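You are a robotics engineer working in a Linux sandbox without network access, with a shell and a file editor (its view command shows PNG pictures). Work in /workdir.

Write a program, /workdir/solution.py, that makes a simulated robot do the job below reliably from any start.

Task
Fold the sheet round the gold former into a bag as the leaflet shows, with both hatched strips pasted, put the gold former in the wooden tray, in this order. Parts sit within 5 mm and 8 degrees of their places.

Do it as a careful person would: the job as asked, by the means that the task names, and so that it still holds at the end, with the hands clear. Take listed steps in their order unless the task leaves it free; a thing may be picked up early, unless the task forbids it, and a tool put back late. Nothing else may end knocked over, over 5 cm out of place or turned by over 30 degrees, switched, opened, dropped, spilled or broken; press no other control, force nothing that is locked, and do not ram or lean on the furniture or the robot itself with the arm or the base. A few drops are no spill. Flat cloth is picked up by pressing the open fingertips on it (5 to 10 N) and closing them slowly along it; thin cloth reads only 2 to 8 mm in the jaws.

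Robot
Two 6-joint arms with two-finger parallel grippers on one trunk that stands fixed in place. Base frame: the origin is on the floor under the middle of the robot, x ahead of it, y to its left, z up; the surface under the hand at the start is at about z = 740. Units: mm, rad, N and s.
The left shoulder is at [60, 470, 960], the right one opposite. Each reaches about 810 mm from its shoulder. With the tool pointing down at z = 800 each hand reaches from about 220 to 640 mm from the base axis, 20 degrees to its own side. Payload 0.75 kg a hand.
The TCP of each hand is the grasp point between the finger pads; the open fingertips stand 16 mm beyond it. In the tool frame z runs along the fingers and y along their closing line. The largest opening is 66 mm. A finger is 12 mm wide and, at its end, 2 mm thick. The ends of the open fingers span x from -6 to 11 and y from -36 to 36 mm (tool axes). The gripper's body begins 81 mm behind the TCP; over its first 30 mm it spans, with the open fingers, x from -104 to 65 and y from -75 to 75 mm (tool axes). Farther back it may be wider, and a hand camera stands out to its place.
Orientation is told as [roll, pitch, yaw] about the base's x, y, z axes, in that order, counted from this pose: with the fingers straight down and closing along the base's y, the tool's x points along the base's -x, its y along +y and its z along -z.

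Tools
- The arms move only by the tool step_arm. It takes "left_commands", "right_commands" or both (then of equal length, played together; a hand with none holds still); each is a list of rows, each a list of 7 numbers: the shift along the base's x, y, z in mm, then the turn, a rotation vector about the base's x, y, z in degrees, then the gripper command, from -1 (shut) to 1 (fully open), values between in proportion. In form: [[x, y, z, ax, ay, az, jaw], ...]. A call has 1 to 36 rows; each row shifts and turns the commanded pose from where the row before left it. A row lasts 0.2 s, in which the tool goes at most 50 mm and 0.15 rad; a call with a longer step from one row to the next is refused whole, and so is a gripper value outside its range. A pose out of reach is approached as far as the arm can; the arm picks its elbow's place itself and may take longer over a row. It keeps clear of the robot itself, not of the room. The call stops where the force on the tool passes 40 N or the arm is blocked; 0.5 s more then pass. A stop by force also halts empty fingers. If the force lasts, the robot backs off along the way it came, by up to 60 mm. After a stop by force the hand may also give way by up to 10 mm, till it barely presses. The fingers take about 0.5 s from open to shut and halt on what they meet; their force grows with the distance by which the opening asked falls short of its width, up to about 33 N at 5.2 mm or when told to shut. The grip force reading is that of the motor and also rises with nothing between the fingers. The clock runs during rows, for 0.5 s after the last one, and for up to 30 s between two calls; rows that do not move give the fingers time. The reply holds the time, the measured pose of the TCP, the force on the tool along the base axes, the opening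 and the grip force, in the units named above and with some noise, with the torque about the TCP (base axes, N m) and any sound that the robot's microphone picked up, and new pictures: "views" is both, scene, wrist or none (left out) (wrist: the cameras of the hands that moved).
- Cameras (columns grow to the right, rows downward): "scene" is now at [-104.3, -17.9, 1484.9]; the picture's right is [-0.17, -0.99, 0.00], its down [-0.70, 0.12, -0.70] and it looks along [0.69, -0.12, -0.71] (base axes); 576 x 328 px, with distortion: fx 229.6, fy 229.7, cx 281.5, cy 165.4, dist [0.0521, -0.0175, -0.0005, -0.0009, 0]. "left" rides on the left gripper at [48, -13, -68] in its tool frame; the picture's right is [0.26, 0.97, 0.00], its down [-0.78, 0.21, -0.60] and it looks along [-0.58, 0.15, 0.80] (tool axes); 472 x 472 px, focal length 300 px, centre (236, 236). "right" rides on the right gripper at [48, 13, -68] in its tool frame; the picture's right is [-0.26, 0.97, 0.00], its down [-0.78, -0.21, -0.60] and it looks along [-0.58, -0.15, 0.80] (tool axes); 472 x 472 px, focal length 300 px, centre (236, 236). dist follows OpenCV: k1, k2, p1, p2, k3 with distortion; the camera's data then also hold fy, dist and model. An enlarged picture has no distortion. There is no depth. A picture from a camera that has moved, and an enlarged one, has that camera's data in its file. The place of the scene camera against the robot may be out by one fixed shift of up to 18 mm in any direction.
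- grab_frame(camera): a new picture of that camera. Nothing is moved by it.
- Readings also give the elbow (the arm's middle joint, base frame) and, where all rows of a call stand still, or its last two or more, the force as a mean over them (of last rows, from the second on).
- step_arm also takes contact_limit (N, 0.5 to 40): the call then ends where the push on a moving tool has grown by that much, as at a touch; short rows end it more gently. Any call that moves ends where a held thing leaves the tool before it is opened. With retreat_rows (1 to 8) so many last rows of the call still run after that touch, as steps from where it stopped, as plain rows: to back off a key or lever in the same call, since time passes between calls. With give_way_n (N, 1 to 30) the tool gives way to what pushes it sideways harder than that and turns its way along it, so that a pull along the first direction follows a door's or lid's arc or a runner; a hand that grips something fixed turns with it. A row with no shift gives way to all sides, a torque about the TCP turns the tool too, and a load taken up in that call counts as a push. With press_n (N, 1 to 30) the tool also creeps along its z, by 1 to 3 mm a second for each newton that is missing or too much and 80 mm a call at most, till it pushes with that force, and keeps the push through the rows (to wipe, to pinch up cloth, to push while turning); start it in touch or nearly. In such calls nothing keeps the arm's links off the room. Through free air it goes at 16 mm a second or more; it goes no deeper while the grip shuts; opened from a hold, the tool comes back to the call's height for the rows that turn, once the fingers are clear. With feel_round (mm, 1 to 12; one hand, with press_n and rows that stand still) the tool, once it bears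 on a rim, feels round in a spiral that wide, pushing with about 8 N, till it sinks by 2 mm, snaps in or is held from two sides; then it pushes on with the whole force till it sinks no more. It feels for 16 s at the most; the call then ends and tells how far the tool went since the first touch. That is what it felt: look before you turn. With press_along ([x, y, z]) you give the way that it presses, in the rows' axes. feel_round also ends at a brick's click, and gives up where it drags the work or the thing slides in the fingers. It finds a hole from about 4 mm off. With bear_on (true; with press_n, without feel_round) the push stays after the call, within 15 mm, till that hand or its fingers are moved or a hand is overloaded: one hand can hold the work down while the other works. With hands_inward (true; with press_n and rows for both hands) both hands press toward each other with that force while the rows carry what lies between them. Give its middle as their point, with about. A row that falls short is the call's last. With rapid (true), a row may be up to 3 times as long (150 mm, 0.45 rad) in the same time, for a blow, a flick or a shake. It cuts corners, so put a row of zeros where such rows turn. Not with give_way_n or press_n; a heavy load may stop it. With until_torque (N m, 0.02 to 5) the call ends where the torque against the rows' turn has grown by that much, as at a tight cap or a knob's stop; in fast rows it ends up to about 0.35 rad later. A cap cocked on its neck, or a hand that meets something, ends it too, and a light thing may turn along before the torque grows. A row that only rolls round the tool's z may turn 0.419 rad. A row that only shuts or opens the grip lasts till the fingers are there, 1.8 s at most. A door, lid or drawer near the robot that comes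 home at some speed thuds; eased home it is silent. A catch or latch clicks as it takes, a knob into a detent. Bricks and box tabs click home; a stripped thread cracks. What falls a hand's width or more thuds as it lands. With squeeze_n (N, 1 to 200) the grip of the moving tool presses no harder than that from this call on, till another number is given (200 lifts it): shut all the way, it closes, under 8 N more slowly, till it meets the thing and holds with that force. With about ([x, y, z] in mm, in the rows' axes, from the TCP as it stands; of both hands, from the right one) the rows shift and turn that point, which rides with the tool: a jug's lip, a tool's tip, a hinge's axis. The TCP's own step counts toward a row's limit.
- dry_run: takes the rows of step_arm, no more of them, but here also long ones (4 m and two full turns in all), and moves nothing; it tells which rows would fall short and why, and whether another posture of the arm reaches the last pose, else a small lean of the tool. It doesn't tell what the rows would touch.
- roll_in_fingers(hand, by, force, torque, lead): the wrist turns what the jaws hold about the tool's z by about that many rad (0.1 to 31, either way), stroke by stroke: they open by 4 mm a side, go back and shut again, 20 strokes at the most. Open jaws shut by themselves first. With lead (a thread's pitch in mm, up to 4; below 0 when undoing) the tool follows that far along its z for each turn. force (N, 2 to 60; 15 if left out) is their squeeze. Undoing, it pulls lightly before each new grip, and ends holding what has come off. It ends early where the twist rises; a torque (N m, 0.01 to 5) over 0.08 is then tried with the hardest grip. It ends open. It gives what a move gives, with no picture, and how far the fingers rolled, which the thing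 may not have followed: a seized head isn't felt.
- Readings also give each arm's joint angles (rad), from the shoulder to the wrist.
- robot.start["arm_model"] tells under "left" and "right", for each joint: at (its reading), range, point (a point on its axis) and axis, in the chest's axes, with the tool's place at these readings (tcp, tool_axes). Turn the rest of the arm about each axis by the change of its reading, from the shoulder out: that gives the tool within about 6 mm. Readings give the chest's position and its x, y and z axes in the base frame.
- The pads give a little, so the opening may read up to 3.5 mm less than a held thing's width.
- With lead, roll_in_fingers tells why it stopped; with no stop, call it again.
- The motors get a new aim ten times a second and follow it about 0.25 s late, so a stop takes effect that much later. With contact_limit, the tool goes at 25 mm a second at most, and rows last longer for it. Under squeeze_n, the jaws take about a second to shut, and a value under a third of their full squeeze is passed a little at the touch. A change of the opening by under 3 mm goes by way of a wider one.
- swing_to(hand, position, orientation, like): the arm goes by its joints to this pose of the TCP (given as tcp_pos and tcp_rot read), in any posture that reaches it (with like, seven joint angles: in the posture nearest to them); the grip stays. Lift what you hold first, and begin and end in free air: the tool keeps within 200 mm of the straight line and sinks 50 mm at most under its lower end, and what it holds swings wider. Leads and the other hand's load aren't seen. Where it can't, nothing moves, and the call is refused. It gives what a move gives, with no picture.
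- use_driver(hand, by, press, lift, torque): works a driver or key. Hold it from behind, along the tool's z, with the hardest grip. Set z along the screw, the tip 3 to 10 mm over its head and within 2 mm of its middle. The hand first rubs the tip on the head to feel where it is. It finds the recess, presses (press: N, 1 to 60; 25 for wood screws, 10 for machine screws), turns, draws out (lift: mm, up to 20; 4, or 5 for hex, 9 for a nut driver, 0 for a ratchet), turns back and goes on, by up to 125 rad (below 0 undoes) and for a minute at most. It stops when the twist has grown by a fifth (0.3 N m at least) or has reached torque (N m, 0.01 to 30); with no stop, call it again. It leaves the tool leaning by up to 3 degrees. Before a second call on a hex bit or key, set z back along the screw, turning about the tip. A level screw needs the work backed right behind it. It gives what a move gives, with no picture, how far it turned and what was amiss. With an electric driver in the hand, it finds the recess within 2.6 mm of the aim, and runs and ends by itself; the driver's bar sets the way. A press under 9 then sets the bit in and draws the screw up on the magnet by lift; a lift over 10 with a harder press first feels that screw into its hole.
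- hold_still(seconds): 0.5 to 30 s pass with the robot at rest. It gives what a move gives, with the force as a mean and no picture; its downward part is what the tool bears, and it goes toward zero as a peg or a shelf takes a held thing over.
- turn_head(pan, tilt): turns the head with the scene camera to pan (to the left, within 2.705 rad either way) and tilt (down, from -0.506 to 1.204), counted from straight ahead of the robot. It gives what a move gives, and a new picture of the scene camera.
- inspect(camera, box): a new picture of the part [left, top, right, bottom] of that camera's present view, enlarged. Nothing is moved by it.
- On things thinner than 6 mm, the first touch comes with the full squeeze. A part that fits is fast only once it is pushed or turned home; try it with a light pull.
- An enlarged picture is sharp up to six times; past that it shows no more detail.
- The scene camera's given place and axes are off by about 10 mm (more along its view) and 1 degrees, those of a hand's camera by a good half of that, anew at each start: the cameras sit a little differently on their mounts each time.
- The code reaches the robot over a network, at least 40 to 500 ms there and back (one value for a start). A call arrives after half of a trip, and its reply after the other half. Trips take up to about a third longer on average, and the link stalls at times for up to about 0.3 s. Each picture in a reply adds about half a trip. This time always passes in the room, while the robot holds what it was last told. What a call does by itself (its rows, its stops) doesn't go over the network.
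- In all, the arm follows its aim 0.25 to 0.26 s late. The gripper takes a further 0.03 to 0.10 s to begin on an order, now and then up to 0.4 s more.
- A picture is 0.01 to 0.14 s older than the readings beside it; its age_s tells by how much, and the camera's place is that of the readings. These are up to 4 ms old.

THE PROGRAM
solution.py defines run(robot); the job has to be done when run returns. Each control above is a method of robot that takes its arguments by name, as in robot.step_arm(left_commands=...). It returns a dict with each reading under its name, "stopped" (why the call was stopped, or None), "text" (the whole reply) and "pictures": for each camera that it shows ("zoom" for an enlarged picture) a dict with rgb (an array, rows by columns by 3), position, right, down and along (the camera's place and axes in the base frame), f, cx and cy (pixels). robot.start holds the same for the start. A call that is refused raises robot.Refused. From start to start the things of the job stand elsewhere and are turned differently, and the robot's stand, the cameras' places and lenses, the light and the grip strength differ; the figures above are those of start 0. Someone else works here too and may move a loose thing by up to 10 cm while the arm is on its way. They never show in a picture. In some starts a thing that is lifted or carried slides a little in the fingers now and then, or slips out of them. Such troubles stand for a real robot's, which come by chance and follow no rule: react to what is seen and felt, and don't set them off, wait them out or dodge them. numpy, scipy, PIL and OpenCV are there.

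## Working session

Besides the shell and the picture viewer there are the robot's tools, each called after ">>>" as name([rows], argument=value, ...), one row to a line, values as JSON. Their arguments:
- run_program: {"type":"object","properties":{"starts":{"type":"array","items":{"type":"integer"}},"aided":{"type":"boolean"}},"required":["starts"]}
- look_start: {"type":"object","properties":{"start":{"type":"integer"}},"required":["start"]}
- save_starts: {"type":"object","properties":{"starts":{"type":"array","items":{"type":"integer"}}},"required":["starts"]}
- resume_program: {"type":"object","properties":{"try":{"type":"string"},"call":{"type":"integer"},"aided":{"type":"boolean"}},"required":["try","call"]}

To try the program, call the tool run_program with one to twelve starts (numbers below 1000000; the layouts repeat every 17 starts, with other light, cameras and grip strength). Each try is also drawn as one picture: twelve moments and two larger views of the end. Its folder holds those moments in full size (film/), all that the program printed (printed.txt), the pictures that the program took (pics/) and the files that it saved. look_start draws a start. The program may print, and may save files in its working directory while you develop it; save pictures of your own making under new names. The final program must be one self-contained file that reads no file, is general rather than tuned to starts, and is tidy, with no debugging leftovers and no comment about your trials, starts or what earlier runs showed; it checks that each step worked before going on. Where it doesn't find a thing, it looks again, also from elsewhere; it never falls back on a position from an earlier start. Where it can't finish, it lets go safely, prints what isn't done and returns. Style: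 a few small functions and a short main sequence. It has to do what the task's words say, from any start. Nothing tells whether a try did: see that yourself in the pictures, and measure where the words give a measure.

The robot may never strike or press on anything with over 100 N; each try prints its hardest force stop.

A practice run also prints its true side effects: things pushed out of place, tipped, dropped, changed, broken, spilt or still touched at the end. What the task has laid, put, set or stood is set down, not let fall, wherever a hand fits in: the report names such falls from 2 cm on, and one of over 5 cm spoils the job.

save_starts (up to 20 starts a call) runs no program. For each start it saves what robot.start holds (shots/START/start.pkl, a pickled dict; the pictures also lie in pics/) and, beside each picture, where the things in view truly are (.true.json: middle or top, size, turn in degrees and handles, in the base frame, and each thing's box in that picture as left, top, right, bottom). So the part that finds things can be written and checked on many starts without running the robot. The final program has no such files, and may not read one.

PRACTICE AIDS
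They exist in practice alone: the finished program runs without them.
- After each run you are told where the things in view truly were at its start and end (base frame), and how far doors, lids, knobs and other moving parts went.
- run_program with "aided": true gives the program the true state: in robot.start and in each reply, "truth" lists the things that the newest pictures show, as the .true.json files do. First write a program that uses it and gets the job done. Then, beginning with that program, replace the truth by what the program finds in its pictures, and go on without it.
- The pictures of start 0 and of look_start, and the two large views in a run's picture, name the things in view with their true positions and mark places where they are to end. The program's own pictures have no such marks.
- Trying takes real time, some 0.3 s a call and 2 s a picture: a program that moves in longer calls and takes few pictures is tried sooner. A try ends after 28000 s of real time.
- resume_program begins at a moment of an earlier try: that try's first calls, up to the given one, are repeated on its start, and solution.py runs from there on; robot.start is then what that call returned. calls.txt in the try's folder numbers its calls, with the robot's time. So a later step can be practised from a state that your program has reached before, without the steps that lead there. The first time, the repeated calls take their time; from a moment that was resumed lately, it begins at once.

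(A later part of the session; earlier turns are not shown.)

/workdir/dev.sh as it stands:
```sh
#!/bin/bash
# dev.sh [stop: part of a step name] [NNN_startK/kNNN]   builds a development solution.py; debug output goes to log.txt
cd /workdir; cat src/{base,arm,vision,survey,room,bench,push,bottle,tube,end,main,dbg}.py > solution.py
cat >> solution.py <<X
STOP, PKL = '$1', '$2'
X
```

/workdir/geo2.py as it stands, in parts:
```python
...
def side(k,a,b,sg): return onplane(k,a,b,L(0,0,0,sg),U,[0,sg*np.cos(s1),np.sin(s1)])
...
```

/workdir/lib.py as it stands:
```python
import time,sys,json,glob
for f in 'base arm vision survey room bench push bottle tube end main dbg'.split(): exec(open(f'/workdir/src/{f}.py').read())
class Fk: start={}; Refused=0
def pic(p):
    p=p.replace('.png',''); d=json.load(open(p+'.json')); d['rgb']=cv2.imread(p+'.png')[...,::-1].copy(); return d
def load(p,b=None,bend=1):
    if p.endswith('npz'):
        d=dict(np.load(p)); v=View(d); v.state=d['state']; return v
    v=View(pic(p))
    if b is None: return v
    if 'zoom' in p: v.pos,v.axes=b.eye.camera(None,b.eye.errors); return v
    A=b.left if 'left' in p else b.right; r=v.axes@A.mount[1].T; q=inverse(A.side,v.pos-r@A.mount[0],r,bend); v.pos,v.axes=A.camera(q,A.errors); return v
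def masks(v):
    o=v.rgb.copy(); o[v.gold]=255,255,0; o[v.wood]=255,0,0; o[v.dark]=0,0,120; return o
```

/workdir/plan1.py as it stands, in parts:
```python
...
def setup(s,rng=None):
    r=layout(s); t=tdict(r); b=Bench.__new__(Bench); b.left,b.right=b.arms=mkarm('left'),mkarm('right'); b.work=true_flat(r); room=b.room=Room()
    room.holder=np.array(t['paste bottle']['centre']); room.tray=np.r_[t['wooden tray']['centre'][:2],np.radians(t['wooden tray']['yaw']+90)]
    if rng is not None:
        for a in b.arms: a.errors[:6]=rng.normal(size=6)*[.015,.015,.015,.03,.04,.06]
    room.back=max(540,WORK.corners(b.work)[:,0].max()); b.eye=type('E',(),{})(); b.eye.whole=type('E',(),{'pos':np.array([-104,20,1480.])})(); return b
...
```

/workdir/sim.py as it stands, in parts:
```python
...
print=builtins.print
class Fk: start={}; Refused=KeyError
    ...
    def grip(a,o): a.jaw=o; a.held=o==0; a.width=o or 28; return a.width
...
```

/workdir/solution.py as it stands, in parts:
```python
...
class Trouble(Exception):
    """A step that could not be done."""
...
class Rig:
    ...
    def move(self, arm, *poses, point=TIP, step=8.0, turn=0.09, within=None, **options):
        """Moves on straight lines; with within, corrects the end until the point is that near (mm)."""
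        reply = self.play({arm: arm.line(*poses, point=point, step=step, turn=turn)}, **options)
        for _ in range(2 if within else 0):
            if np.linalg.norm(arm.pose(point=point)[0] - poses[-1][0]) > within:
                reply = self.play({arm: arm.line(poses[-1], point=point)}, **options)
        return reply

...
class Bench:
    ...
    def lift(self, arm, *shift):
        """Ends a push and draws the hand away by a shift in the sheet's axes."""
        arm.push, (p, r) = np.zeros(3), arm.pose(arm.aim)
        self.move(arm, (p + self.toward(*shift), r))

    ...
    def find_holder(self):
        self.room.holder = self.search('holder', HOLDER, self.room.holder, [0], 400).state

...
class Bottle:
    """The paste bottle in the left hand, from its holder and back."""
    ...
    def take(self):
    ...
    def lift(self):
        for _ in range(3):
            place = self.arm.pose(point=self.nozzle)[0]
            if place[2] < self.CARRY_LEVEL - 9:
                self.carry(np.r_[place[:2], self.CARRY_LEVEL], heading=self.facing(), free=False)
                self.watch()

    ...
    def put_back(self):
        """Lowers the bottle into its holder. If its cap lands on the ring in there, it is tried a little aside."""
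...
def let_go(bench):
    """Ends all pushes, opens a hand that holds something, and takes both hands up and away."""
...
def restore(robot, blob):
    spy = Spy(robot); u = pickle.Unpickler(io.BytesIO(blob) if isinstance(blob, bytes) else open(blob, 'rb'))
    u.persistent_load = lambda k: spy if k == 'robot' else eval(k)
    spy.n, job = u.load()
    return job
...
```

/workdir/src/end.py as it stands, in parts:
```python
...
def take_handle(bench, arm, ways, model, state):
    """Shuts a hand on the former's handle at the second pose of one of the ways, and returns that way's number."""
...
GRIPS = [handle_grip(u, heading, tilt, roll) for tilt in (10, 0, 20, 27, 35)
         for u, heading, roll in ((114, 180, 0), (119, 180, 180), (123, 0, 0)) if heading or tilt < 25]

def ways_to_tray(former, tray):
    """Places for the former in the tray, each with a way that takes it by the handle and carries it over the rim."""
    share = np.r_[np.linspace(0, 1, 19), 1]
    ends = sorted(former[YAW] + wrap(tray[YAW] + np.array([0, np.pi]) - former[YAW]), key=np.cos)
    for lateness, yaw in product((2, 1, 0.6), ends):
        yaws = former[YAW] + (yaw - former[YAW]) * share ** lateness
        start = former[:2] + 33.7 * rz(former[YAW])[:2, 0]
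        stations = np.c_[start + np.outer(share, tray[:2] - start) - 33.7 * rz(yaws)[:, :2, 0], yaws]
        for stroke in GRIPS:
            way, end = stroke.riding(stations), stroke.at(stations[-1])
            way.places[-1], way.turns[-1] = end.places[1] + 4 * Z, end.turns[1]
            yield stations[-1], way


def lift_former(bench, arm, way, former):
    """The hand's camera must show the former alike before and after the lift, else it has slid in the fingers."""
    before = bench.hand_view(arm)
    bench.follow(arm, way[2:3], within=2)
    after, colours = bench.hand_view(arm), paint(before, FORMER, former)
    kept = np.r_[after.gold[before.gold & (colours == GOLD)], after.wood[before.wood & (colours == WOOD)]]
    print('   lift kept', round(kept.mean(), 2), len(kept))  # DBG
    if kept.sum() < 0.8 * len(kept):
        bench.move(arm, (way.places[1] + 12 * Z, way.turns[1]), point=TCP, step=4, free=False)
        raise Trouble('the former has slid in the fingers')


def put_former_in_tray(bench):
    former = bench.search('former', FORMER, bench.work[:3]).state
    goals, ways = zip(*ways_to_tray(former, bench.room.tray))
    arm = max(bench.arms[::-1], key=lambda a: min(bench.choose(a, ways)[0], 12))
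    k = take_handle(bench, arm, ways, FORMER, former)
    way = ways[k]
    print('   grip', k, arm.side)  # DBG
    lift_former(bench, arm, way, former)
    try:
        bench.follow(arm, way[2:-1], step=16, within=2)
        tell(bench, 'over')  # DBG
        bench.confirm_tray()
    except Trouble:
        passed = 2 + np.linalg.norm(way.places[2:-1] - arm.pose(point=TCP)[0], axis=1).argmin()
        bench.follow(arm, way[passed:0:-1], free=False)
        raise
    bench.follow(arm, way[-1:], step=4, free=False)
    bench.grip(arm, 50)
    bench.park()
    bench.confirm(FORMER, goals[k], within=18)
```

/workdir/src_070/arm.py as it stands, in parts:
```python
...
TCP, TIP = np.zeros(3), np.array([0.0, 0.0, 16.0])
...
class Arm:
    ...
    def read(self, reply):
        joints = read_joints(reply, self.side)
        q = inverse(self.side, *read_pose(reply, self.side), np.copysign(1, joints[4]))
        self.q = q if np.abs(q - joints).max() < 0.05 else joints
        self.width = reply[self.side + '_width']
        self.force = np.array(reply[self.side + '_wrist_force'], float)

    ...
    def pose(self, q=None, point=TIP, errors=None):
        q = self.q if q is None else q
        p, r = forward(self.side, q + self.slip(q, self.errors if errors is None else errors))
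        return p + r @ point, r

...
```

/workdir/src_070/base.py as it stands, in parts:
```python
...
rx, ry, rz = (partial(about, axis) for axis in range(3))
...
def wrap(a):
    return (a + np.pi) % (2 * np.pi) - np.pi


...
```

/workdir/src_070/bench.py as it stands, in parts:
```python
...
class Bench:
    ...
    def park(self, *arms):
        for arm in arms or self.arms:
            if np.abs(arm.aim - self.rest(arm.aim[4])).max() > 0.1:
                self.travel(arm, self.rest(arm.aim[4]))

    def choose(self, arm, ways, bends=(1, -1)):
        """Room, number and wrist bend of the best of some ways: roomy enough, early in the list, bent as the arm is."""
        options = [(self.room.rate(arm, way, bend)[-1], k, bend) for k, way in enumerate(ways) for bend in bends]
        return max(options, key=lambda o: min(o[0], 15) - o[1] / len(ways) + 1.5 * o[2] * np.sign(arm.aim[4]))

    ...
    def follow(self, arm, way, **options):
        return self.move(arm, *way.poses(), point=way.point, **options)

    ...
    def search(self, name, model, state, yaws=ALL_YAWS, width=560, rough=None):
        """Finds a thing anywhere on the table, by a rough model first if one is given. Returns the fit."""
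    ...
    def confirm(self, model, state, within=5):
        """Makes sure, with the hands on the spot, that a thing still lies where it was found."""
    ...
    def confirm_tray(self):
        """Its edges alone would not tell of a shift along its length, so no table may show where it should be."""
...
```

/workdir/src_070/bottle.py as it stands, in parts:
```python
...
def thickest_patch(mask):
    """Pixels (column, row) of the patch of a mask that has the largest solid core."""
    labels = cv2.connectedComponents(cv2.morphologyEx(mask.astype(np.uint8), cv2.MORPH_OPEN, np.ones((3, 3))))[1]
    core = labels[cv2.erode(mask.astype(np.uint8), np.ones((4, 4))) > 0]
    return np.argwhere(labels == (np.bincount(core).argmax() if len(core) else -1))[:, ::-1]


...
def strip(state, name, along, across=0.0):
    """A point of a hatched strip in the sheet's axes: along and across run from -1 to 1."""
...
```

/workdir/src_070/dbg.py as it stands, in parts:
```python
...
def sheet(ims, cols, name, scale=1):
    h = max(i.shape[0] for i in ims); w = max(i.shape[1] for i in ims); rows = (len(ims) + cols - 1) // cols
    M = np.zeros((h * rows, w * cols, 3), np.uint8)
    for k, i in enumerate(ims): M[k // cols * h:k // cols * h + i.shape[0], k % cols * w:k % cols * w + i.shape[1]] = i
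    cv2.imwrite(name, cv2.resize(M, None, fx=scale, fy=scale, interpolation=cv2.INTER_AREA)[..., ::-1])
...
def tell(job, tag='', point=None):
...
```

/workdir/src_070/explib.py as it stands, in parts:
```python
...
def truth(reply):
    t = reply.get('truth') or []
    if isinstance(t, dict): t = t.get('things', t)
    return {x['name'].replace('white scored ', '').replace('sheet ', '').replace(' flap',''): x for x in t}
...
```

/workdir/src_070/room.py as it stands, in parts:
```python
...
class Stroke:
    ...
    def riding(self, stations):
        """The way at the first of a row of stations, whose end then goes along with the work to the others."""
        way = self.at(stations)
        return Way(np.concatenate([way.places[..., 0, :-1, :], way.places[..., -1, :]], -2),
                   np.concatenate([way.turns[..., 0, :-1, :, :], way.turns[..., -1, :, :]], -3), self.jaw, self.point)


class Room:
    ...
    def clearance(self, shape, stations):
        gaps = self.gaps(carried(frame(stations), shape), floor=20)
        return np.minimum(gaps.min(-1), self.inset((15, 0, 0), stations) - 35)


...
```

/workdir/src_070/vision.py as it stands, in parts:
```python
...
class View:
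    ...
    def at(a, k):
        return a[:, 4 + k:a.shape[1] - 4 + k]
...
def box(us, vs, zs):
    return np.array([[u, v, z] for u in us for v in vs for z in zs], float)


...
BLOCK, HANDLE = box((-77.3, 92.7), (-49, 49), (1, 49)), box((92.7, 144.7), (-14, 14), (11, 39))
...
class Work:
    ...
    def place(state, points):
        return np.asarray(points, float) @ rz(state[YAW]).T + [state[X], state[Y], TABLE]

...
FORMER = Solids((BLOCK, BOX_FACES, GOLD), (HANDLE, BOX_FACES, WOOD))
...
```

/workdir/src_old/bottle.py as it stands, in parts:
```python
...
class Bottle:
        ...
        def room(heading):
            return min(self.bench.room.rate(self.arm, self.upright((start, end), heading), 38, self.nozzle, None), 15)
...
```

```bash
cd /workdir && python - <<'X'
s=open('src/end.py').read()
i=s.index('def ways_to_tray'); j=s.index('def lift_former'); k=s.index('def put_former_in_tray')
s=s[:i].rstrip('\n')+'''
MIDDLE = 33.7  # of the former with its handle, along u


def carry_ways(start, end):
    """Ways that take the former by the handle and carry it from one station to another, turning late or early."""
    share = np.r_[np.linspace(0, 1, 19), 1]
    a, b = (s[:2] + MIDDLE * rz(s[YAW])[:2, 0] for s in (start, end))
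    for lateness in (2, 1, 0.6):
        yaws = start[YAW] + wrap(end[YAW] - start[YAW]) * share ** lateness
        stations = np.c_[a + np.outer(share, b - a) - MIDDLE * rz(yaws)[:, :2, 0], yaws]
        for stroke in GRIPS:
            way, last = stroke.riding(stations), stroke.at(end)
            way.places[-1], way.turns[-1] = last.places[1] + 4 * Z, last.turns[1]
            yield way


def best_carry(bench, start, ends):
    """Room, arm, ways and end of the best carry to one of some stations."""
    options = [(arm, list(carry_ways(start, end)), end) for end in ends for arm in bench.arms[::-1]]
    return max(((min(bench.choose(*o[:2])[0], 7), *o) for o in options), key=lambda o: o[0])


'''+s[j:k]+'''def carry_former(bench, former, ends):
    _, arm, ways, end = best_carry(bench, former, ends)
    way = ways[take_handle(bench, arm, ways, FORMER, former)]
    print('   grip', ways.index(way), arm.side, end * [1, 1, 57.3])  # DBG
    lift_former(bench, arm, way, former)
    try:
        bench.follow(arm, way[2:-1], step=16, within=2)
        tell(bench, 'over')  # DBG
        bench.confirm_tray()
    except Trouble:
        passed = 2 + np.linalg.norm(way.places[2:-1] - arm.pose(point=TCP)[0], axis=1).argmin()
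        bench.follow(arm, way[passed:0:-1], free=False)
        raise
    bench.follow(arm, way[-1:], step=4, free=False)
    bench.grip(arm, 50)
    bench.park()
    bench.confirm(FORMER, end, within=18)


def put_former_in_tray(bench):
    """Where no hand can go all the way, the former is first set down at a better place."""
    tray, former = bench.room.tray, bench.search('former', FORMER, bench.work[:3]).state
    ends = [np.r_[tray[:2] - MIDDLE * rz(yaw)[:2, 0], yaw] for yaw in (tray[YAW] + np.pi, tray[YAW])]
    if best_carry(bench, former, ends)[0] < 2:
        stops = former + box((0, -50, 50), (-30, -70, 0), (0, -0.4, 0.4))
        shape = np.vstack([box(np.linspace(-77, 93, 6), (-49, 49), (1,)), HANDLE])
        stop = max(stops[bench.room.clearance(shape, stops) > 12], default=former,
                   key=lambda s: min(best_carry(bench, former, [s])[0], best_carry(bench, s, ends)[0]))
        carry_former(bench, former, [stop])
        former = bench.search('former', FORMER, stop).state
    carry_former(bench, former, ends)
'''
open('src/end.py','w').write(s)
X
grep -n 'product' src/*.py
cat > t.py <<'X'
import re
s=open('sim.py').read(); exec(s[:s.index('def one')])
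rows=[(int(l.split()[1]),np.array(re.findall(r'\[([^\]]*)\]',l)[1].split(),float)) for f in ('/tmp/s1.txt','/tmp/s2.txt') for l in open(f)]
def carry_former(bench,former,ends):
    r,a,w,e=best_carry(bench,former,ends); out.append(f'{a.side[0]}{r:.0f}'); bench.work[:3]=e+n(size=3)*[3,3,.02]
for L,st in sorted(rows,key=lambda r:r[0]):
    out=[]; t=time.time()
    for rep in range(12 if L==4 else 4):
        rng=np.random.default_rng(L*7+rep+int(st[0])); b=setup(L,rng); n=rng.normal; b.room.tray+=n(size=3)*[3,3,.05]
        b.work[:3]=st/[1,1,57.3]+n(size=3)*[8,8,.04]
        if rep%4==2: b.work[:2]+=[rng.choice([-70,70]),rng.uniform(0,40)]
        if rep%4==3: b.room.tray[:2]+=[rng.uniform(-70,70),rng.uniform(-70,0)]
        b.search=lambda *a,**k:type('F',(),{'state':b.work[:3].copy()})
        put_former_in_tray(b); out.append('|')
    print(L,st,*out,round(time.time()-t),flush=True)
X
python t.py 2>&1 | cut -c1-150
```

```text
src/base.py:3:from itertools import product
0 [371. 100. -83.] r7 | r7 | r7 | r7 | 2
0 [368. 114. -80.] r7 | r7 | l7 r7 | r7 | 8
1 [350. 126. -93.] r7 | r7 | r7 | r7 | 2
1 [354. 117. -91.] r7 | r7 | r7 | r7 | 3
2 [392. -21. -88.] r7 | r7 | r7 | r7 | 3
2 [368.  20. -97.] r7 | r7 | r7 | r7 | 3
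3 [394.  28. -90.] r7 | r7 | r7 | r7 | 3
3 [366.  27. -97.] r7 | r7 | r7 | r7 | 3
4 [389. 183. -72.] l7 | l7 r7 | l7 r7 | l7 r7 | l7 | l2 | l7 l7 | l7 r7 | l7 | r6 | l7 r7 | l7 r7 | 54
4 [391. 160. -71.] r5 | l7 r7 | l-2 r6 | l7 r7 | r7 | l7 r7 | r7 | r7 | l7 r7 | l7 r7 | l3 r6 | l7 | 34
5 [ 434.   69. -102.] r7 | r7 | r7 | r7 | 2
5 [ 415.  106. -105.] r7 | r7 | r7 | r7 | 3
6 [416. 159. -87.] r7 | r7 | l7 r7 | r7 | 7
6 [435. 136. -83.] r7 | r7 | l-1 r7 | r6 | 7
7 [425.  98. -76.] r7 | r7 | r7 | r7 | 3
7 [427.  99. -79.] r7 | r7 | r-99 r-99 | r7 | 6
8 [ 370.  118. -107.] r7 | r7 | r7 | r7 | 3
8 [ 386.  118. -103.] r7 | r7 | r7 | r7 | 3
9 [402.  21. -72.] r7 | r7 | r7 | r7 | 3
9 [ 384.   18. -103.] r7 | r7 | r7 | r7 | 3
10 [395.  65. -89.] r7 | r7 | r7 | r7 | 3
10 [411.  93. -81.] r7 | r7 | r4 | r7 | 2
11 [ 358.  126. -109.] r7 | r7 | r7 | r2 r7 | 4
11 [ 353.  126. -105.] r7 | r7 | r7 | r7 | 2
12 [370.  68. -84.] r7 | r7 | r7 | r7 | 3
12 [369.  39. -89.] r7 | r7 | r7 | r7 | 3
13 [424. 201. -97.] l7 | l7 | l7 | l7 | 3
13 [429. 211. -97.] l7 | l7 | l7 | l7 | 3
14 [ 358.  121. -104.] r7 | r7 | l7 r7 | r7 | 12
14 [341. 126. -85.] r7 | r7 | r6 | r7 | 2
15 [378.  47. -76.] r7 | r7 | r7 | r7 | 2
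15 [437.  62. -76.] r7 | r7 | r7 | r7 | 2
16 [ 364.  104. -103.] r7 | r7 | r7 | r7 | 2
16 [390. 116. -73.] r7 | r7 | r7 | r7 | 2
```

```bash
cd /workdir && sed -i '/^from itertools import product/d' src/base.py
./dev.sh "" 065_start26/k295; sed -i 's/if best_carry(bench, former, ends)\[0\] < 2:/if True:/' solution.py
nohup python sim.py $(seq 34 135) > /tmp/s3.txt 2>&1 &
```

```text
(no output)
```

>>> resume_program(try="065_start26", call=295, aided=true)

```text
start 26: the program ran to its end; ended at 851 s after 63 calls; force stops 0; side effects: none; picture: runs/072_start26/film.png
truly, at the start (base frame, mm): white scored sheet middle [359.0, 3.0, 740.0], turned 106.0 degrees; gold former middle [327.0, -6.0, 765.0], turned 106.0 degrees; tray top [470.0, -242.0, 745.0], turned -96.0 degrees; wooden tray middle [470.0, -242.0, 750.0], turned -96.0 degrees; white scored sheet left back flap middle [392.0, -120.0, 760.0], turned to 6.4 degrees (shut 90.0, open 0.0); white scored sheet left point flap middle [485.0, -93.0, 759.0], turned to -0.0 degrees (shut 90.0, open 0.0); white scored sheet left side flap middle [378.0, -69.0, 745.0], turned to 11.4 degrees (shut 90.0, open 0.0); white scored sheet left tuck flap middle [468.0, -44.0, 745.0], turned to -0.0 degrees (shut 90.0, open 0.0); white scored sheet right back flap middle [323.0, 127.0, 760.0], turned to 6.4 degrees (shut 90.0, open 0.0); white scored sheet right side flap middle [337.0, 75.0, 746.0], turned to 11.4 degrees (shut 90.0, open 0.0); white scored sheet right point flap middle [417.0, 152.0, 759.0], turned to -0.0 degrees (shut 90.0, open 0.0); white scored sheet right tuck flap middle [427.0, 100.0, 746.0], turned to -0.0 degrees (shut 90.0, open 0.0); white scored sheet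 bottom flap middle [458.0, 31.0, 748.0], turned to 19.9 degrees (shut 90.0, open 0.0); paste bottle middle [380.0, 330.0, 821.0], turned -90.0 degrees; finished printed bag middle [760.0, -280.0, 820.0], turned -98.0 degrees; finished printed bag middle [730.0, -430.0, 820.0], turned -107.0 degrees
truly, at the end (base frame, mm): white scored sheet middle [324.0, 179.0, 740.0], turned -161.0 degrees; gold former middle [470.0, -243.0, 769.0], turned 84.0 degrees; paste bottle middle [381.0, 331.0, 821.0], turned -90.0 degrees; white scored sheet bottom flap middle [297.0, 256.0, 763.0], turned to 90.5 degrees (shut 90.0, open 0.0); white scored sheet left back flap middle [342.0, 184.0, 790.0], turned to 90.1 degrees (shut 90.0, open 0.0); white scored sheet left side flap middle [372.0, 194.0, 766.0], turned to 90.6 degrees (shut 90.0, open 0.0); wooden tray middle [470.0, -242.0, 750.0], turned -96.0 degrees; white scored sheet right back flap middle [307.0, 172.0, 791.0], turned to 89.9 degrees (shut 90.0, open 0.0); finished printed bag middle [730.0, -430.0, 820.0], turned -107.0 degrees
truly, parts that move: white scored sheet left back flap turns from 90 (shut) to 0 (open) degrees: 6.4 at the start, 6.4 to 90.1 on the way, 90.1 at the end; white scored sheet left point flap turns from 90 (shut) to 0 (open) degrees: -0 at the start, -0 to 89.5 on the way, 89.5 at the end; white scored sheet left side flap turns from 90 (shut) to 0 (open) degrees: 11.4 at the start, 11.4 to 90.6 on the way, 90.6 at the end; white scored sheet left tuck flap turns from 90 (shut) to 0 (open) degrees: -0 at the start, -0 to 89 on the way, 89 at the end; white scored sheet right back flap turns from 90 (shut) to 0 (open) degrees: 6.4 at the start, 6.4 to 89.9 on the way, 89.9 at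 the end; white scored sheet right side flap turns from 90 (shut) to 0 (open) degrees: 11.4 at the start, 11.4 to 91 on the way, 91 at the end; white scored sheet right point flap turns from 90 (shut) to 0 (open) degrees: -0 at the start, -0 to 89.5 on the way, 89.5 at the end; white scored sheet right tuck flap turns from 90 (shut) to 0 (open) degrees: -0 at the start, -0 to 89 on the way, 89 at the end
Trouble while putting the former in the tray: the former has slid in the fingers
The bag is done
```

```bash
cd /workdir && cat runs/072_start26/log.txt | cut -c1-200; grep -n '==' runs/065_start26/log.txt | sed 's/t=\([0-9]*\).*(/t=\1 (/'
```

```text
== find_tray t=722 91 90 ? 90 ? ? ? ? 90 | sheet [-183.8   -6.     0. ] 2 t0 | former [-0.6  0.  -1. ] 0 t0   (296)
   search former 0.92 [378.7   0.8 -70. ] fit 0.92 94 [380.3   3.7 -72.7]
   confirm 0.92 93 [ 0.2  0.2 -0.3]
   grip 0 right [380.3 -26.3 -49.8]
   lift kept 0.69 35361
Trouble while putting the former in the tray: the former has slid in the fingers
Traceback (most recent call last):
  File "solution.py", line 1826, in carry_out
    steps[left[0]](bench)
    ~~~~~~~~~~~~~~^^^^^^^
  File "solution.py", line 1766, in put_former_in_tray
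    carry_former(bench, former, [stop])
    ~~~~~~~~~~~~^^^^^^^^^^^^^^^^^^^^^^^
  File "solution.py", line 1742, in carry_former
    lift_former(bench, arm, way, former)
    ~~~~~~~~~~~^^^^^^^^^^^^^^^^^^^^^^^^^
  File "solution.py", line 1735, in lift_former
    raise Trouble('the former has slid in the fingers')
<run_path>.Trouble: the former has slid in the fingers

TROUBLE t=749 91 90 91 90 89 89 90 90 90 | sheet [-183.8   -6.     0. ] 2 t0 | former [-0.6  0.   6. ] 0 t4   (309)
   search tray 0.97 [ 468.2 -243.2   -5. ] fit 1.0 115 [ 468.8 -242.7   -5.6]
== find_tray t=761 91 90 91 90 89 89 90 90 90 | sheet [-183.8   -6.     0. ] 2 t0 | former [ 1.3 -0.5 -1. ] 0 t0   (316)
   search former 0.92 [379.8   0.2 -75. ] fit 0.96 98 [380.4   2.5 -72.9]
   confirm 0.98 98 [-0.2  0.2  0.1]
   grip 0 right [380.4 -27.5 -50. ]
   lift kept 0.98 36354
over t=794 91 90 91 90 89 89 90 90 90 | sheet [-183.8   -6.     0. ] 2 t0 | former [28.1  1.9 36. ] 23 t5   (330)
   confirm 1.0 77 [-0.4  0.3  0.1]
   tray bare 0.000421474105684632
   confirm 1.0 103 [-1.1 -0.2 -0.1]
   search former 0.93 [378.9 -29.6 -50. ] fit 1.0 102 [379.4 -27.8 -50.1]
   confirm 1.0 102 [-0.1  0.1 -0. ]
   grip 3 right [ 502.4 -245.9  174.5]
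   lift kept 0.97 43309
over t=835 91 90 91 90 89 89 90 90 90 | sheet [-183.8   -6.     0. ] 2 t0 | former [230.   10.4  36. ] 66 t5   (349)
   confirm 0.88 65 [ 1.1 -0.3 -0.2]
   tray bare 0.000368789842474053
   confirm 0.58 50 [ 2.7 -1.7 -0.2]
== putting the former in the tray t=846 91 90 91 90 89 89 90 90 90 | sheet [-183.8   -6.     0. ] 2 t0 | former [228.7  12.9   4. ] 67 t0   (355)
The bag is done
3:== look_round t=5 (8)
10:== gauging arms and cameras t=129 (34)
22:== lay_out_sheet t=161 (53)
34:== pasting the side strip t=220 (83)
37:== raising the sides t=263 (95)
40:== closing the back seam t=323 (111)
67:== hold_tube t=430 (154)
84:== flaps t=523 (196)
100:== folding and pasting the bottom t=619 (238)
135:== taking the bag off the former t=705 (286)
137:== find_tray t=719 (294)
158:== find_tray t=770 (317)
165:== putting the former in the tray t=811 (336)
```

```bash
cd /workdir && python - <<'X'
import glob,re,numpy as np
for f in sorted(glob.glob('runs/0[4-6]*/log.txt')+glob.glob('runs/0[2-5]*/printed.txt')):
    L=[np.array(re.findall(r'\[([^\]]*)\]',l)[0].replace('-',' -').split(),float) for l in open(f) if l.strip().startswith('nozzle')]
    if len(L)>2:
        d=[np.linalg.norm(a) for a in L]
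        print(f.split('/')[1],' '.join(f'{x:.0f}' for x in d))
X
```

```text
027_start0 84 85 85 85 85 84 84
047_start0 85 91 91 93 93
049_start1 85 86 86 86 86 81 81 81 81 81 81 81 81 81 81 81
050_start2 87 86 86 86 86 86 87 86 86 86 86 87 86 86 87 86 87 87
058_start13 84 84 84 84 84 84 85 85 85 85 85 85
058_start4 82 82 82 83 82 83 83 83 83 83 83 82 80 77
059_start17 83 83 83 83 83 83 84 84 84 84 84 84 84
061_start21 83 83 83 83 83 83 83 83 84 84 84 84 84 84
061_start28 83 83 83 83 83 83 84 84 84 84 84 84
061_start33 84 84 84 84 84 85 85 85 85 85 85 85 84 84 84 84
062_start18 86 89 89 89 89 89 86 85 85 89 89 89
062_start20 86 86 87 86 86 86 87 87 87 87 87 87
062_start22 86 86 86 86 86 86 85 85 85 84 84 85
062_start23 85 84 85 85 85 85 85 89 88 88 89 89 89 87 88 87 88 88 87 87 87 90 90 90
062_start24 86 86 86 86 86 86 86 85 85 85 85 85 85 85 85 85
062_start34 83 87 87 92 92 92 85 87 87 87 87 87
065_start25 86 86 86 86 86 86 86 85 85 85 85 85
065_start26 87 86 87 87 87 87 88 87 87 88 88 87
065_start27 88 87 87 87 87 87 87 85 86 86 86 86
065_start29 84 84 84 84 83 84 83 83 83 83 83 83
065_start31 87 86 87 87 87 87 85 85 85 86 86 86
065_start32 86 86 86 86 86 86 84 84 84 84 85 84 84 84
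```

```bash
cd /workdir && cat > exp/e36.py <<'X'
def run(robot):
    b = bench = restore(robot, '/workdir/runs/065_start26/k054.pkl')
    for i, drop in enumerate((0, 0, 0, 0, 0, 0, 18, 34, 70)):
        def step(bench):
            nonlocal drop
            bottle = Bottle(bench); bench.find_holder(); bottle.take()
            if drop:
                bench.grip(bench.left, 48); p, r = bench.left.pose(); bench.move(bench.left, (p + drop * Z, r)); bench.grip(bench.left, 0); drop = 0
            try:
                bottle.lift()
                if np.linalg.norm(bottle.nozzle - Bottle.NOZZLE) > 22:
                    raise Trouble('the paste bottle has slid in the fingers')
            finally:
                bottle.put_back()
        print('--- round', i, drop)
        for _ in range(3):
            try: step(b); break
            except Trouble as t: print('Trouble', t, b.robot.truth['paste bottle']['centre'], b.robot.truth['paste bottle']['tilt']); let_go(b)
    let_go(b)
X
./dev.sh; cat exp/e36.py >> solution.py
```

```text
(no output)
```

>>> resume_program(try="065_start26", call=54, aided=true)

```text
start 26: the program ran to its end; ended at 541 s after 222 calls; force stops 0; side effects: none; picture: runs/073_start26/film.png
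truly, at the start (base frame, mm): white scored sheet middle [359.0, 3.0, 740.0], turned 106.0 degrees; gold former middle [327.0, -6.0, 765.0], turned 106.0 degrees; tray top [470.0, -242.0, 745.0], turned -96.0 degrees; wooden tray middle [470.0, -242.0, 750.0], turned -96.0 degrees; white scored sheet left back flap middle [392.0, -120.0, 760.0], turned to 6.4 degrees (shut 90.0, open 0.0); white scored sheet left point flap middle [485.0, -93.0, 759.0], turned to -0.0 degrees (shut 90.0, open 0.0); white scored sheet left side flap middle [378.0, -69.0, 745.0], turned to 11.4 degrees (shut 90.0, open 0.0); white scored sheet left tuck flap middle [468.0, -44.0, 745.0], turned to -0.0 degrees (shut 90.0, open 0.0); white scored sheet right back flap middle [323.0, 127.0, 760.0], turned to 6.4 degrees (shut 90.0, open 0.0); white scored sheet right side flap middle [337.0, 75.0, 746.0], turned to 11.4 degrees (shut 90.0, open 0.0); white scored sheet right point flap middle [417.0, 152.0, 759.0], turned to -0.0 degrees (shut 90.0, open 0.0); white scored sheet right tuck flap middle [427.0, 100.0, 746.0], turned to -0.0 degrees (shut 90.0, open 0.0); white scored sheet bottom flap middle [458.0, 31.0, 748.0], turned to 19.9 degrees (shut 90.0, open 0.0); paste bottle middle [380.0, 330.0, 821.0], turned -90.0 degrees; finished printed bag middle [760.0, -280.0, 820.0], turned -98.0 degrees; finished printed bag middle [730.0, -430.0, 820.0], turned -107.0 degrees
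truly, at the end (base frame, mm): white scored sheet middle [353.0, 42.0, 740.0], turned 106.0 degrees; gold former middle [320.0, 33.0, 765.0], turned 106.0 degrees; tray top [470.0, -242.0, 745.0], turned -96.0 degrees; paste bottle middle [374.0, 330.0, 831.0], turned -83.0 degrees; wooden tray middle [470.0, -242.0, 750.0], turned -96.0 degrees; white scored sheet right point flap middle [411.0, 190.0, 760.0], turned to -0.0 degrees (shut 90.0, open 0.0); finished printed bag middle [730.0, -430.0, 820.0], turned -107.0 degrees
truly, parts that move: white scored sheet left back flap turns from 90 (shut) to 0 (open) degrees: 6.4 at the start, 6.4 to 6.4 on the way, 6.4 at the end; white scored sheet left point flap turns from 90 (shut) to 0 (open) degrees: -0 at the start, -0 to -0 on the way, -0 at the end; white scored sheet left side flap turns from 90 (shut) to 0 (open) degrees: 11.4 at the start, 11.4 to 11.6 on the way, 11.6 at the end; white scored sheet left tuck flap turns from 90 (shut) to 0 (open) degrees: -0 at the start, -0 to -0 on the way, -0 at the end; white scored sheet right back flap turns from 90 (shut) to 0 (open) degrees: 6.4 at the start, 6.4 to 6.4 on the way, 6.4 at the end; white scored sheet right side flap turns from 90 (shut) to 0 (open) degrees: 11.4 at the start, 11.4 to 11.6 on the way, 11.6 at the end; white scored sheet right point flap turns from 90 (shut) to 0 (open) degrees: -0 at the start, -0 to -0 on the way, -0 at the end; white scored sheet right tuck flap turns from 90 (shut) to 0 (open) degrees: -0 at the start, -0 to -0 on the way, -0 at the end
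Trouble the paste bottle has slid in the fingers [375.0, 331.0, 831.0] 13
Trouble the paste bottle has slid in the fingers [374.0, 330.0, 831.0] 16
Trouble the paste bottle is not in its holder [374.0, 329.0, 831.0] 16
Trouble the paste bottle is not in its holder [374.0, 329.0, 831.0] 16
Trouble the paste bottle is not in its holder [373.0, 330.0, 831.0] 16
Trouble the paste bottle is not in its holder [374.0, 328.0, 831.0] 16
Trouble the paste bottle is not in its holder [374.0, 328.0, 831.0] 16
```

```bash
cd /workdir && cat runs/073_start26/log.txt | grep -v search | cut -c1-130; awk '{print $3}' /tmp/s3.txt | sort | uniq -c; grep FAIL /tmp/s3.txt
```

```text
--- round 0 0
   band [380.7 319.3 848.4]
   nozzle [54.7 -0.9 67.7] [31.2 -0.7 47.7] 758 [-6.1  2.2 -0.4]
   nozzle [54.3 -1.9 67.4] [30.7 -1.  48. ] 835 [-6.  -2.3  0.3]
   nozzle [54.2 -1.9 67.4] [30.7 -1.  48. ] 835 [-4.9 -2.3  0.3]
   nozzle [54.3 -1.3 67.7] [30.9 -0.8 47.9] 818 [-5.  -1.6 -1. ]
   nozzle [53.7 -1.9 67.7] [30.4 -1.  48.2] 768 [-5.4 -2.6 -0.5]
   back {'name': 'paste bottle', 'centre': [381.0, 331.0, 821.0], 'size': [38.0, 38.0, 126.0], 'yaw': -91.0, 'tilt': 0, 'foot_top_
--- round 1 0
   band [380.9 322.3 849.7]
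   nozzle [53.9  0.  69.9] [31.7 -0.2 47.4] 757 [-4.9  2.1 -1.4]
   nozzle [52.7 -1.6 69.7] [30.2 -0.8 48.3] 836 [-4.5 -3.5 -0.1]
   nozzle [52.7 -1.6 69.7] [30.2 -0.8 48.3] 836 [-4.5 -3.5 -0.1]
   nozzle [53.1 -0.9 69.9] [30.6 -0.5 48.1] 817 [-4.7 -1.2 -0.9]
   nozzle [52.9 -0.6 70.2] [30.6 -0.4 48.1] 767 [-3.9 -1.5 -1. ]
   back {'name': 'paste bottle', 'centre': [380.0, 331.0, 821.0], 'size': [38.0, 38.0, 126.0], 'yaw': -92.0, 'tilt': 0, 'foot_top_
--- round 2 0
   band [379.7 321.7 849.7]
   nozzle [56.2 -0.4 69.6] [31.9 -0.6 47.3] 757 [-5.5  2.5 -1.1]
   nozzle [56.3 -1.1 69.3] [31.8 -0.8 47.3] 834 [-5.  -2.3 -1. ]
   nozzle [56.3 -1.3 69.3] [31.7 -0.9 47.3] 834 [-5.2 -2.4 -1. ]
   nozzle [56.  -0.8 69.5] [31.7 -0.7 47.4] 818 [-4.5 -1.1 -1. ]
   nozzle [56.1 -0.6 69.7] [31.8 -0.7 47.3] 767 [-4.6 -1.3 -1.9]
   back {'name': 'paste bottle', 'centre': [380.0, 330.0, 821.0], 'size': [38.0, 38.0, 126.0], 'yaw': -92.0, 'tilt': 0, 'foot_top_
--- round 3 0
   band [380.1 320.8 849.4]
   nozzle [53.1 -0.5 68.5] [31.4 -0.5 47.6] 757 [-5.5  1.6 -0.9]
   nozzle [52.2 -1.8 68. ] [30.5 -1.  48.1] 836 [-3.9 -3.1  0.3]
   nozzle [52.4 -1.6 68.1] [30.7 -0.9 48. ] 836 [-3.8 -2.9  0.1]
   nozzle [52.3 -1.8 68. ] [30.5 -1.  48.1] 819 [-5.1 -1.7 -0.1]
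   nozzle [53.2 -1.6 67.4] [31.5 -0.9 47.5] 770 [-5.6 -1.   0.2]
   back {'name': 'paste bottle', 'centre': [380.0, 332.0, 821.0], 'size': [38.0, 38.0, 126.0], 'yaw': -92.0, 'tilt': 0, 'foot_top_
--- round 4 0
   band [379.5 322.7 850. ]
   nozzle [54.3 -0.2 69.5] [31.4 -0.4 47.6] 757 [-5.1  2.1 -1. ]
   nozzle [53.7 -1.4 69.1] [30.7 -0.8 48. ] 835 [-4.2 -3.3  0. ]
   nozzle [54.1 -0.8 69.3] [31.1 -0.6 47.8] 835 [-3.8 -2.9 -0.3]
   nozzle [53.8 -0.8 69.6] [31.1 -0.6 47.8] 818 [-4.6 -1.6 -0.9]
   nozzle [52.9 -0.4 71.2] [29.9 -0.6 48.5] 767 [-3.6 -2.  -1.3]
   back {'name': 'paste bottle', 'centre': [380.0, 330.0, 821.0], 'size': [38.0, 38.0, 126.0], 'yaw': -92.0, 'tilt': 0, 'foot_top_
--- round 5 0
   band [380.8 320.2 849.1]
   nozzle [53.9  0.1 69.5] [31.7 -0.3 47.4] 757 [-4.9  2.1 -1.3]
   nozzle [52.7 -2.2 68.5] [30.3 -1.1 48.3] 836 [-3.5 -3.8  0.3]
   nozzle [52.5 -2.1 68.5] [30.1 -1.1 48.4] 836 [-3.3 -3.9  0.4]
   nozzle [53.6 -1.1 68.8] [31.1 -0.7 47.8] 817 [-4.9 -0.5 -0.8]
   nozzle [53.7 -0.1 69.4] [31.2 -0.3 47.7] 769 [-2.8 -1.7 -1.2]
   back {'name': 'paste bottle', 'centre': [381.0, 329.0, 821.0], 'size': [38.0, 38.0, 126.0], 'yaw': -93.0, 'tilt': 0, 'foot_top_
--- round 6 18
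   band [380.6 320.6 850.1]
   nozzle [53.3 -0.2 69.7] [31.2 -0.3 47.7] 758 [-5.4  2.4 -0.5]
   nozzle [67.8 -2.8 86. ] [32.8 -1.6 46.6] 813 [-8.2  1.1 -2.7]
   nozzle [67.1 -3.2 86. ] [32.5 -1.8 46.8] 834 [-7.6 -2.3 -2.9]
   nozzle [67.6 -3.1 85.8] [32.7 -1.7 46.7] 834 [-7.7 -1.8 -3. ]
   nozzle [68.1 -2.9 85.8] [33.  -1.6 46.5] 819 [-6.8 -0.8 -2.9]
   nozzle [69.2 -2.5 84. ] [33.8 -1.4 45.8] 774 [-6.5 -1.  -2. ]
   nozzle [69.8 -2.2 84.3] [34.1 -1.3 45.6] 768 [-6.3 -1.5 -3.2]
   back {'name': 'paste bottle', 'centre': [375.0, 331.0, 831.0], 'size': [38.0, 38.0, 126.0], 'yaw': -90.0, 'tilt': 13, 'foot_top
Trouble the paste bottle has slid in the fingers [375.0, 331.0, 831.0] 13
   band [370.  314.  846.2]
   nozzle [46.3  8.2 62.1] [22.7  6.2 51.9] 769 [ 5.1 -2.4  0.3]
   nozzle [45.7  3.8 62.9] [21.6  3.4 52.7] 833 [-1.2  0.8  0. ]
   nozzle [45.8  3.8 62.8] [21.6  3.3 52.6] 833 [-1.3  0.9  0. ]
   nozzle [45.7  3.7 62.8] [21.6  3.3 52.7] 831 [-2.6  1.8  0. ]
   nozzle [46.5  4.  62.8] [22.1  3.4 52.4] 778 [-2.8  3.4 -0.6]
   back {'name': 'paste bottle', 'centre': [380.0, 330.0, 821.0], 'size': [38.0, 38.0, 126.0], 'yaw': -90.0, 'tilt': 0, 'foot_top_
--- round 7 34
   band [380.4 320.3 849.8]
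   nozzle [55.2 -1.4 68.4] [31.5 -0.9 47.5] 757 [-6.8  1.5 -0.9]
   nozzle [84.6 -6.4 96.7] [35.8 -3.5 44.2] 794 [-12.7   4.   -5.8]
   nozzle [82.4 -7.7 96.7] [34.6 -4.1 45.1] 835 [-10.9  -3.5  -4.8]
   nozzle [82.8 -7.6 96.5] [34.8 -4.1 44.9] 835 [-11.1  -3.1  -4.9]
   nozzle [83.9 -7.2 96.6] [35.4 -3.9 44.5] 818 [-11.1  -0.8  -5.6]
   nozzle [87.3 -5.7 94.2] [37.1 -3.2 43.1] 771 [-9.5  0.5 -6.1]
   back {'name': 'paste bottle', 'centre': [374.0, 330.0, 831.0], 'size': [38.0, 38.0, 126.0], 'yaw': -90.0, 'tilt': 16, 'foot_top
Trouble the paste bottle has slid in the fingers [374.0, 330.0, 831.0] 16
   band [367.7 303.2 840. ]
Trouble the paste bottle is not in its holder [374.0, 329.0, 831.0] 16
   band [368.1 299.5 837.3]
Trouble the paste bottle is not in its holder [374.0, 329.0, 831.0] 16
--- round 8 70
   band [367.1 301.6 842.2]
Trouble the paste bottle is not in its holder [373.0, 330.0, 831.0] 16
   band [369.4 296.3 833.8]
Trouble the paste bottle is not in its holder [374.0, 328.0, 831.0] 16
   band [369.6 294.2 833.9]
Trouble the paste bottle is not in its holder [374.0, 328.0, 831.0] 16
     71 ok
```

```bash
cd /workdir && cat > t.py <<'X'
from lib import *
b=restore(Fk,'/workdir/runs/065_start26/k054.pkl')
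l=sorted(glob.glob('runs/073_start26/pics/*left.png')); print(len(l))
ims=[]
for k in (35,36,43,44,50,51,52,60,65,66,67,68):
    v=load(l[k],b); p=thickest_patch(v.blue); d=v.rgb.copy(); m=np.zeros(d.shape[:2],np.uint8); m[p[:,1],p[:,0]]=255; d[cv2.Canny(m,10,20)>0]=255,0,0
    cv2.putText(d,l[k][-12:-4],(5,20),0,.6,(255,0,0),2); ims.append(d)
sheet(ims,4,'/tmp/m.png',0.8)
X
python t.py
```

```text
71
```

View /tmp/m.png

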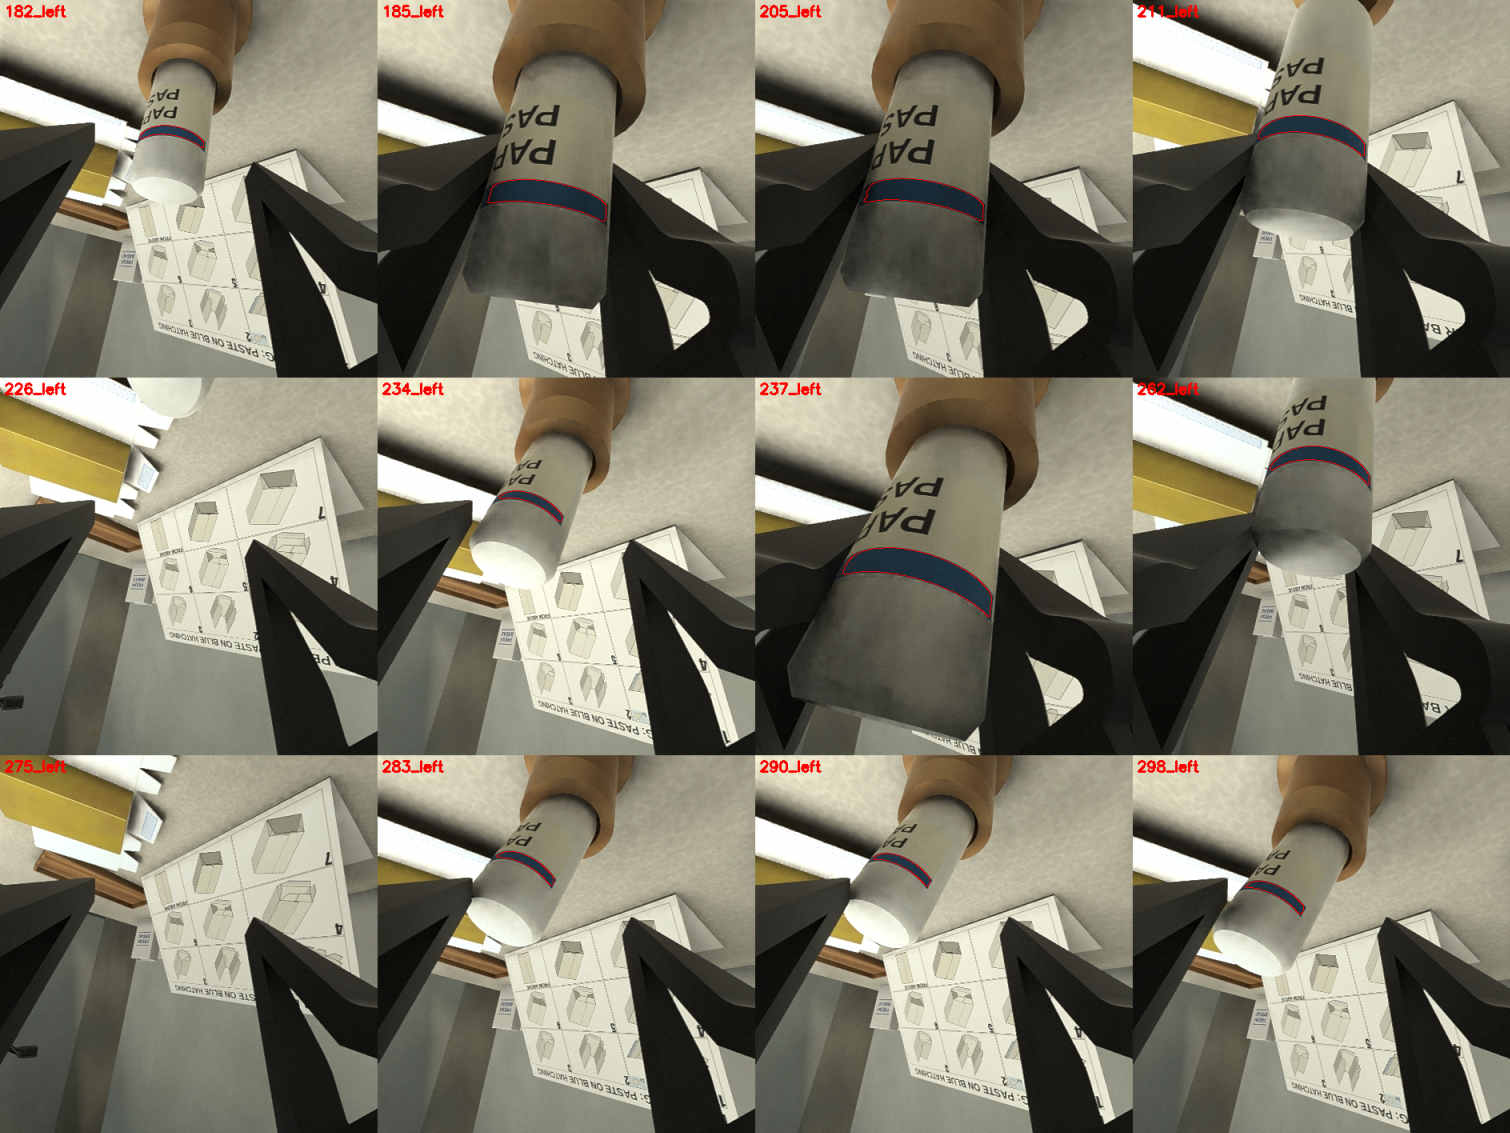

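```bash
cd /workdir && for r in runs/058* runs/061* runs/062* runs/065*; do python - $r <<'X'
import sys,re,numpy as np
L=open(sys.argv[1]+'/log.txt').read().split('\n')
A=lambda s:np.array(s.replace('-',' -').replace(',',' ').split(),float)
B=[A(re.findall(r'\[([^\]]*)\]',l)[0]) for l in L if l.startswith('   band')]
C=[A(re.findall(r'\[([^\]]*)\]',l)[0]) for l in L if l.startswith('   back')]
N=[[A(x) for x in re.findall(r'\[([^\]]*)\]',l)] for l in L if l.startswith('   nozzle')]
lv=[int(re.findall(r'\] (\d+) \[',l)[0]) for l in L if l.startswith('   nozzle')]
np.set_printoptions(precision=1,suppress=True)
print(sys.argv[1][5:],'band err',B[0]-C[0]-[0,0,38],'| nozzle',N[0][0],N[0][1],'err',N[0][2],'| levels',[x for x in lv if x<790],[c[2] for c in C])
X
done 2>&1 | sed 's/np.float64//g' | cut -c1-230
```

```text
058_start13 band err [11.9 -6.9 -2.7] | nozzle [45.6  0.2 70.4] [29.2 -0.1 48.9] err [ 5.1 -3.   2. ] | levels [760, 780, 761, 760, 765, 761] [(821.0), (821.0)]
058_start4 band err [ 3.3 -5.1 -0.5] | nozzle [47.3  0.3 67.5] [29.5  0.  48.8] err [-1.5  0.2  3.7] | levels [762, 778, 762, 761, 766, 779, 780, 781] [(821.0), (821.0)]
061_start21 band err [ 0.6 -3.3 -1. ] | nozzle [46.6 -0.  68.7] [29.5 -0.  48.8] err [-1.6  0.   3.6] | levels [762, 780, 779, 779, 772, 761, 765, 773] [(821.0), (821.0)]
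061_start28 band err [ 4.8  3.9 -0.6] | nozzle [45.  -0.4 70.1] [29.1 -0.1 49. ] err [1.8 6.  2. ] | levels [760, 778, 770, 760, 765, 772] [(821.0), (821.0)]
061_start33 band err [ 4.4 -6.5 -2.8] | nozzle [46.6  0.5 70.3] [30.  -0.2 48.5] err [ 1.5 -1.3  0.9] | levels [760, 780, 771, 759, 765, 777, 778, 778, 778, 771] [(821.0), (821.0)]
062_start18 band err [ 0.6 -2.8 -2.2] | nozzle [46.7  0.  72.8] [29.9 -0.3 48.5] err [-0.8 -0.4 -0.2] | levels [758, 778, 769, 758, 766, 768] [(821.0), (821.0)]
062_start20 band err [ 4.9 -5.7 -5.8] | nozzle [51.4 -1.3 69.3] [30.2 -0.8 48.3] err [-1.9  2.3  1.3] | levels [759, 781, 769, 760, 766, 769] [(821.0), (821.0)]
062_start22 band err [12.4 -2.5 -3.2] | nozzle [47.7 -0.3 71.1] [30.  -0.3 48.5] err [7.4 1.6 0.8] | levels [759, 776, 769, 759, 766, 770] [(821.0), (821.0)]
062_start23 band err [-0.4  0.6 -2.6] | nozzle [46.5  0.2 71.2] [30.  -0.1 48.5] err [-4.7  3.6  1. ] | levels [759, 781, 776, 770, 759, 780, 772, 759, 770, 759, 766, 770] [(821.0), (821.0), (821.0)]
062_start24 band err [-4.8 -2.7 -3.3] | nozzle [49.7  0.6 70.5] [30.3 -0.  48.3] err [-7.2  2.4  1.7] | levels [760, 781, 770, 760, 765, 778, 778, 778, 778, 771] [(821.0), (821.0)]
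062_start34 band err [-5.3 -0.7 -1.6] | nozzle [45.1  0.4 70.2] [29.4 -0.  48.8] err [-7.1  1.5  1.9] | levels [760, 780, 770, 760, 765, 770] [(821.0), (821.0)]
065_start25 band err [ 0.6 -0.3 -4.2] | nozzle [48.2 -0.4 70.8] [29.9 -0.4 48.6] err [-4.4  3.   0.6] | levels [759, 781, 770, 758, 766, 768] [(821.0), (821.0)]
065_start26 band err [  0.8 -11.8 -10.5] | nozzle [55.3 -0.9 67.5] [31.4 -0.7 47.6] err [-6.7  2.2 -1. ] | levels [757, 780, 767, 757, 765, 767] [(821.0), (821.0)]
065_start27 band err [ 1.5 -7.2 -4.2] | nozzle [50.9  1.1 71.8] [31.2 -0.2 47.7] err [-0.8  0.5 -0.1] | levels [758, 780, 770, 758, 766, 770] [(821.0), (821.0)]
065_start29 band err [  9.6 -10.1  -2.5] | nozzle [46.   0.1 69.8] [29.6  0.  48.7] err [ 5.7 -5.8  2.2] | levels [760, 780, 771, 760, 766, 772] [(821.0), (821.0)]
065_start31 band err [ 3.8  0.1 -2.3] | nozzle [50.   0.7 71.1] [31.  -0.3 47.9] err [-1.   4.2  0.7] | levels [759, 780, 769, 759, 768, 771] [(821.0), (821.0)]
065_start32 band err [-2.2 -5.  -3.8] | nozzle [48.3  0.1 70.8] [29.3 -0.4 48.9] err [-6.3 -0.9  1. ] | levels [759, 781, 770, 759, 765, 777, 777, 772] [(821.0), (821.0)]
```

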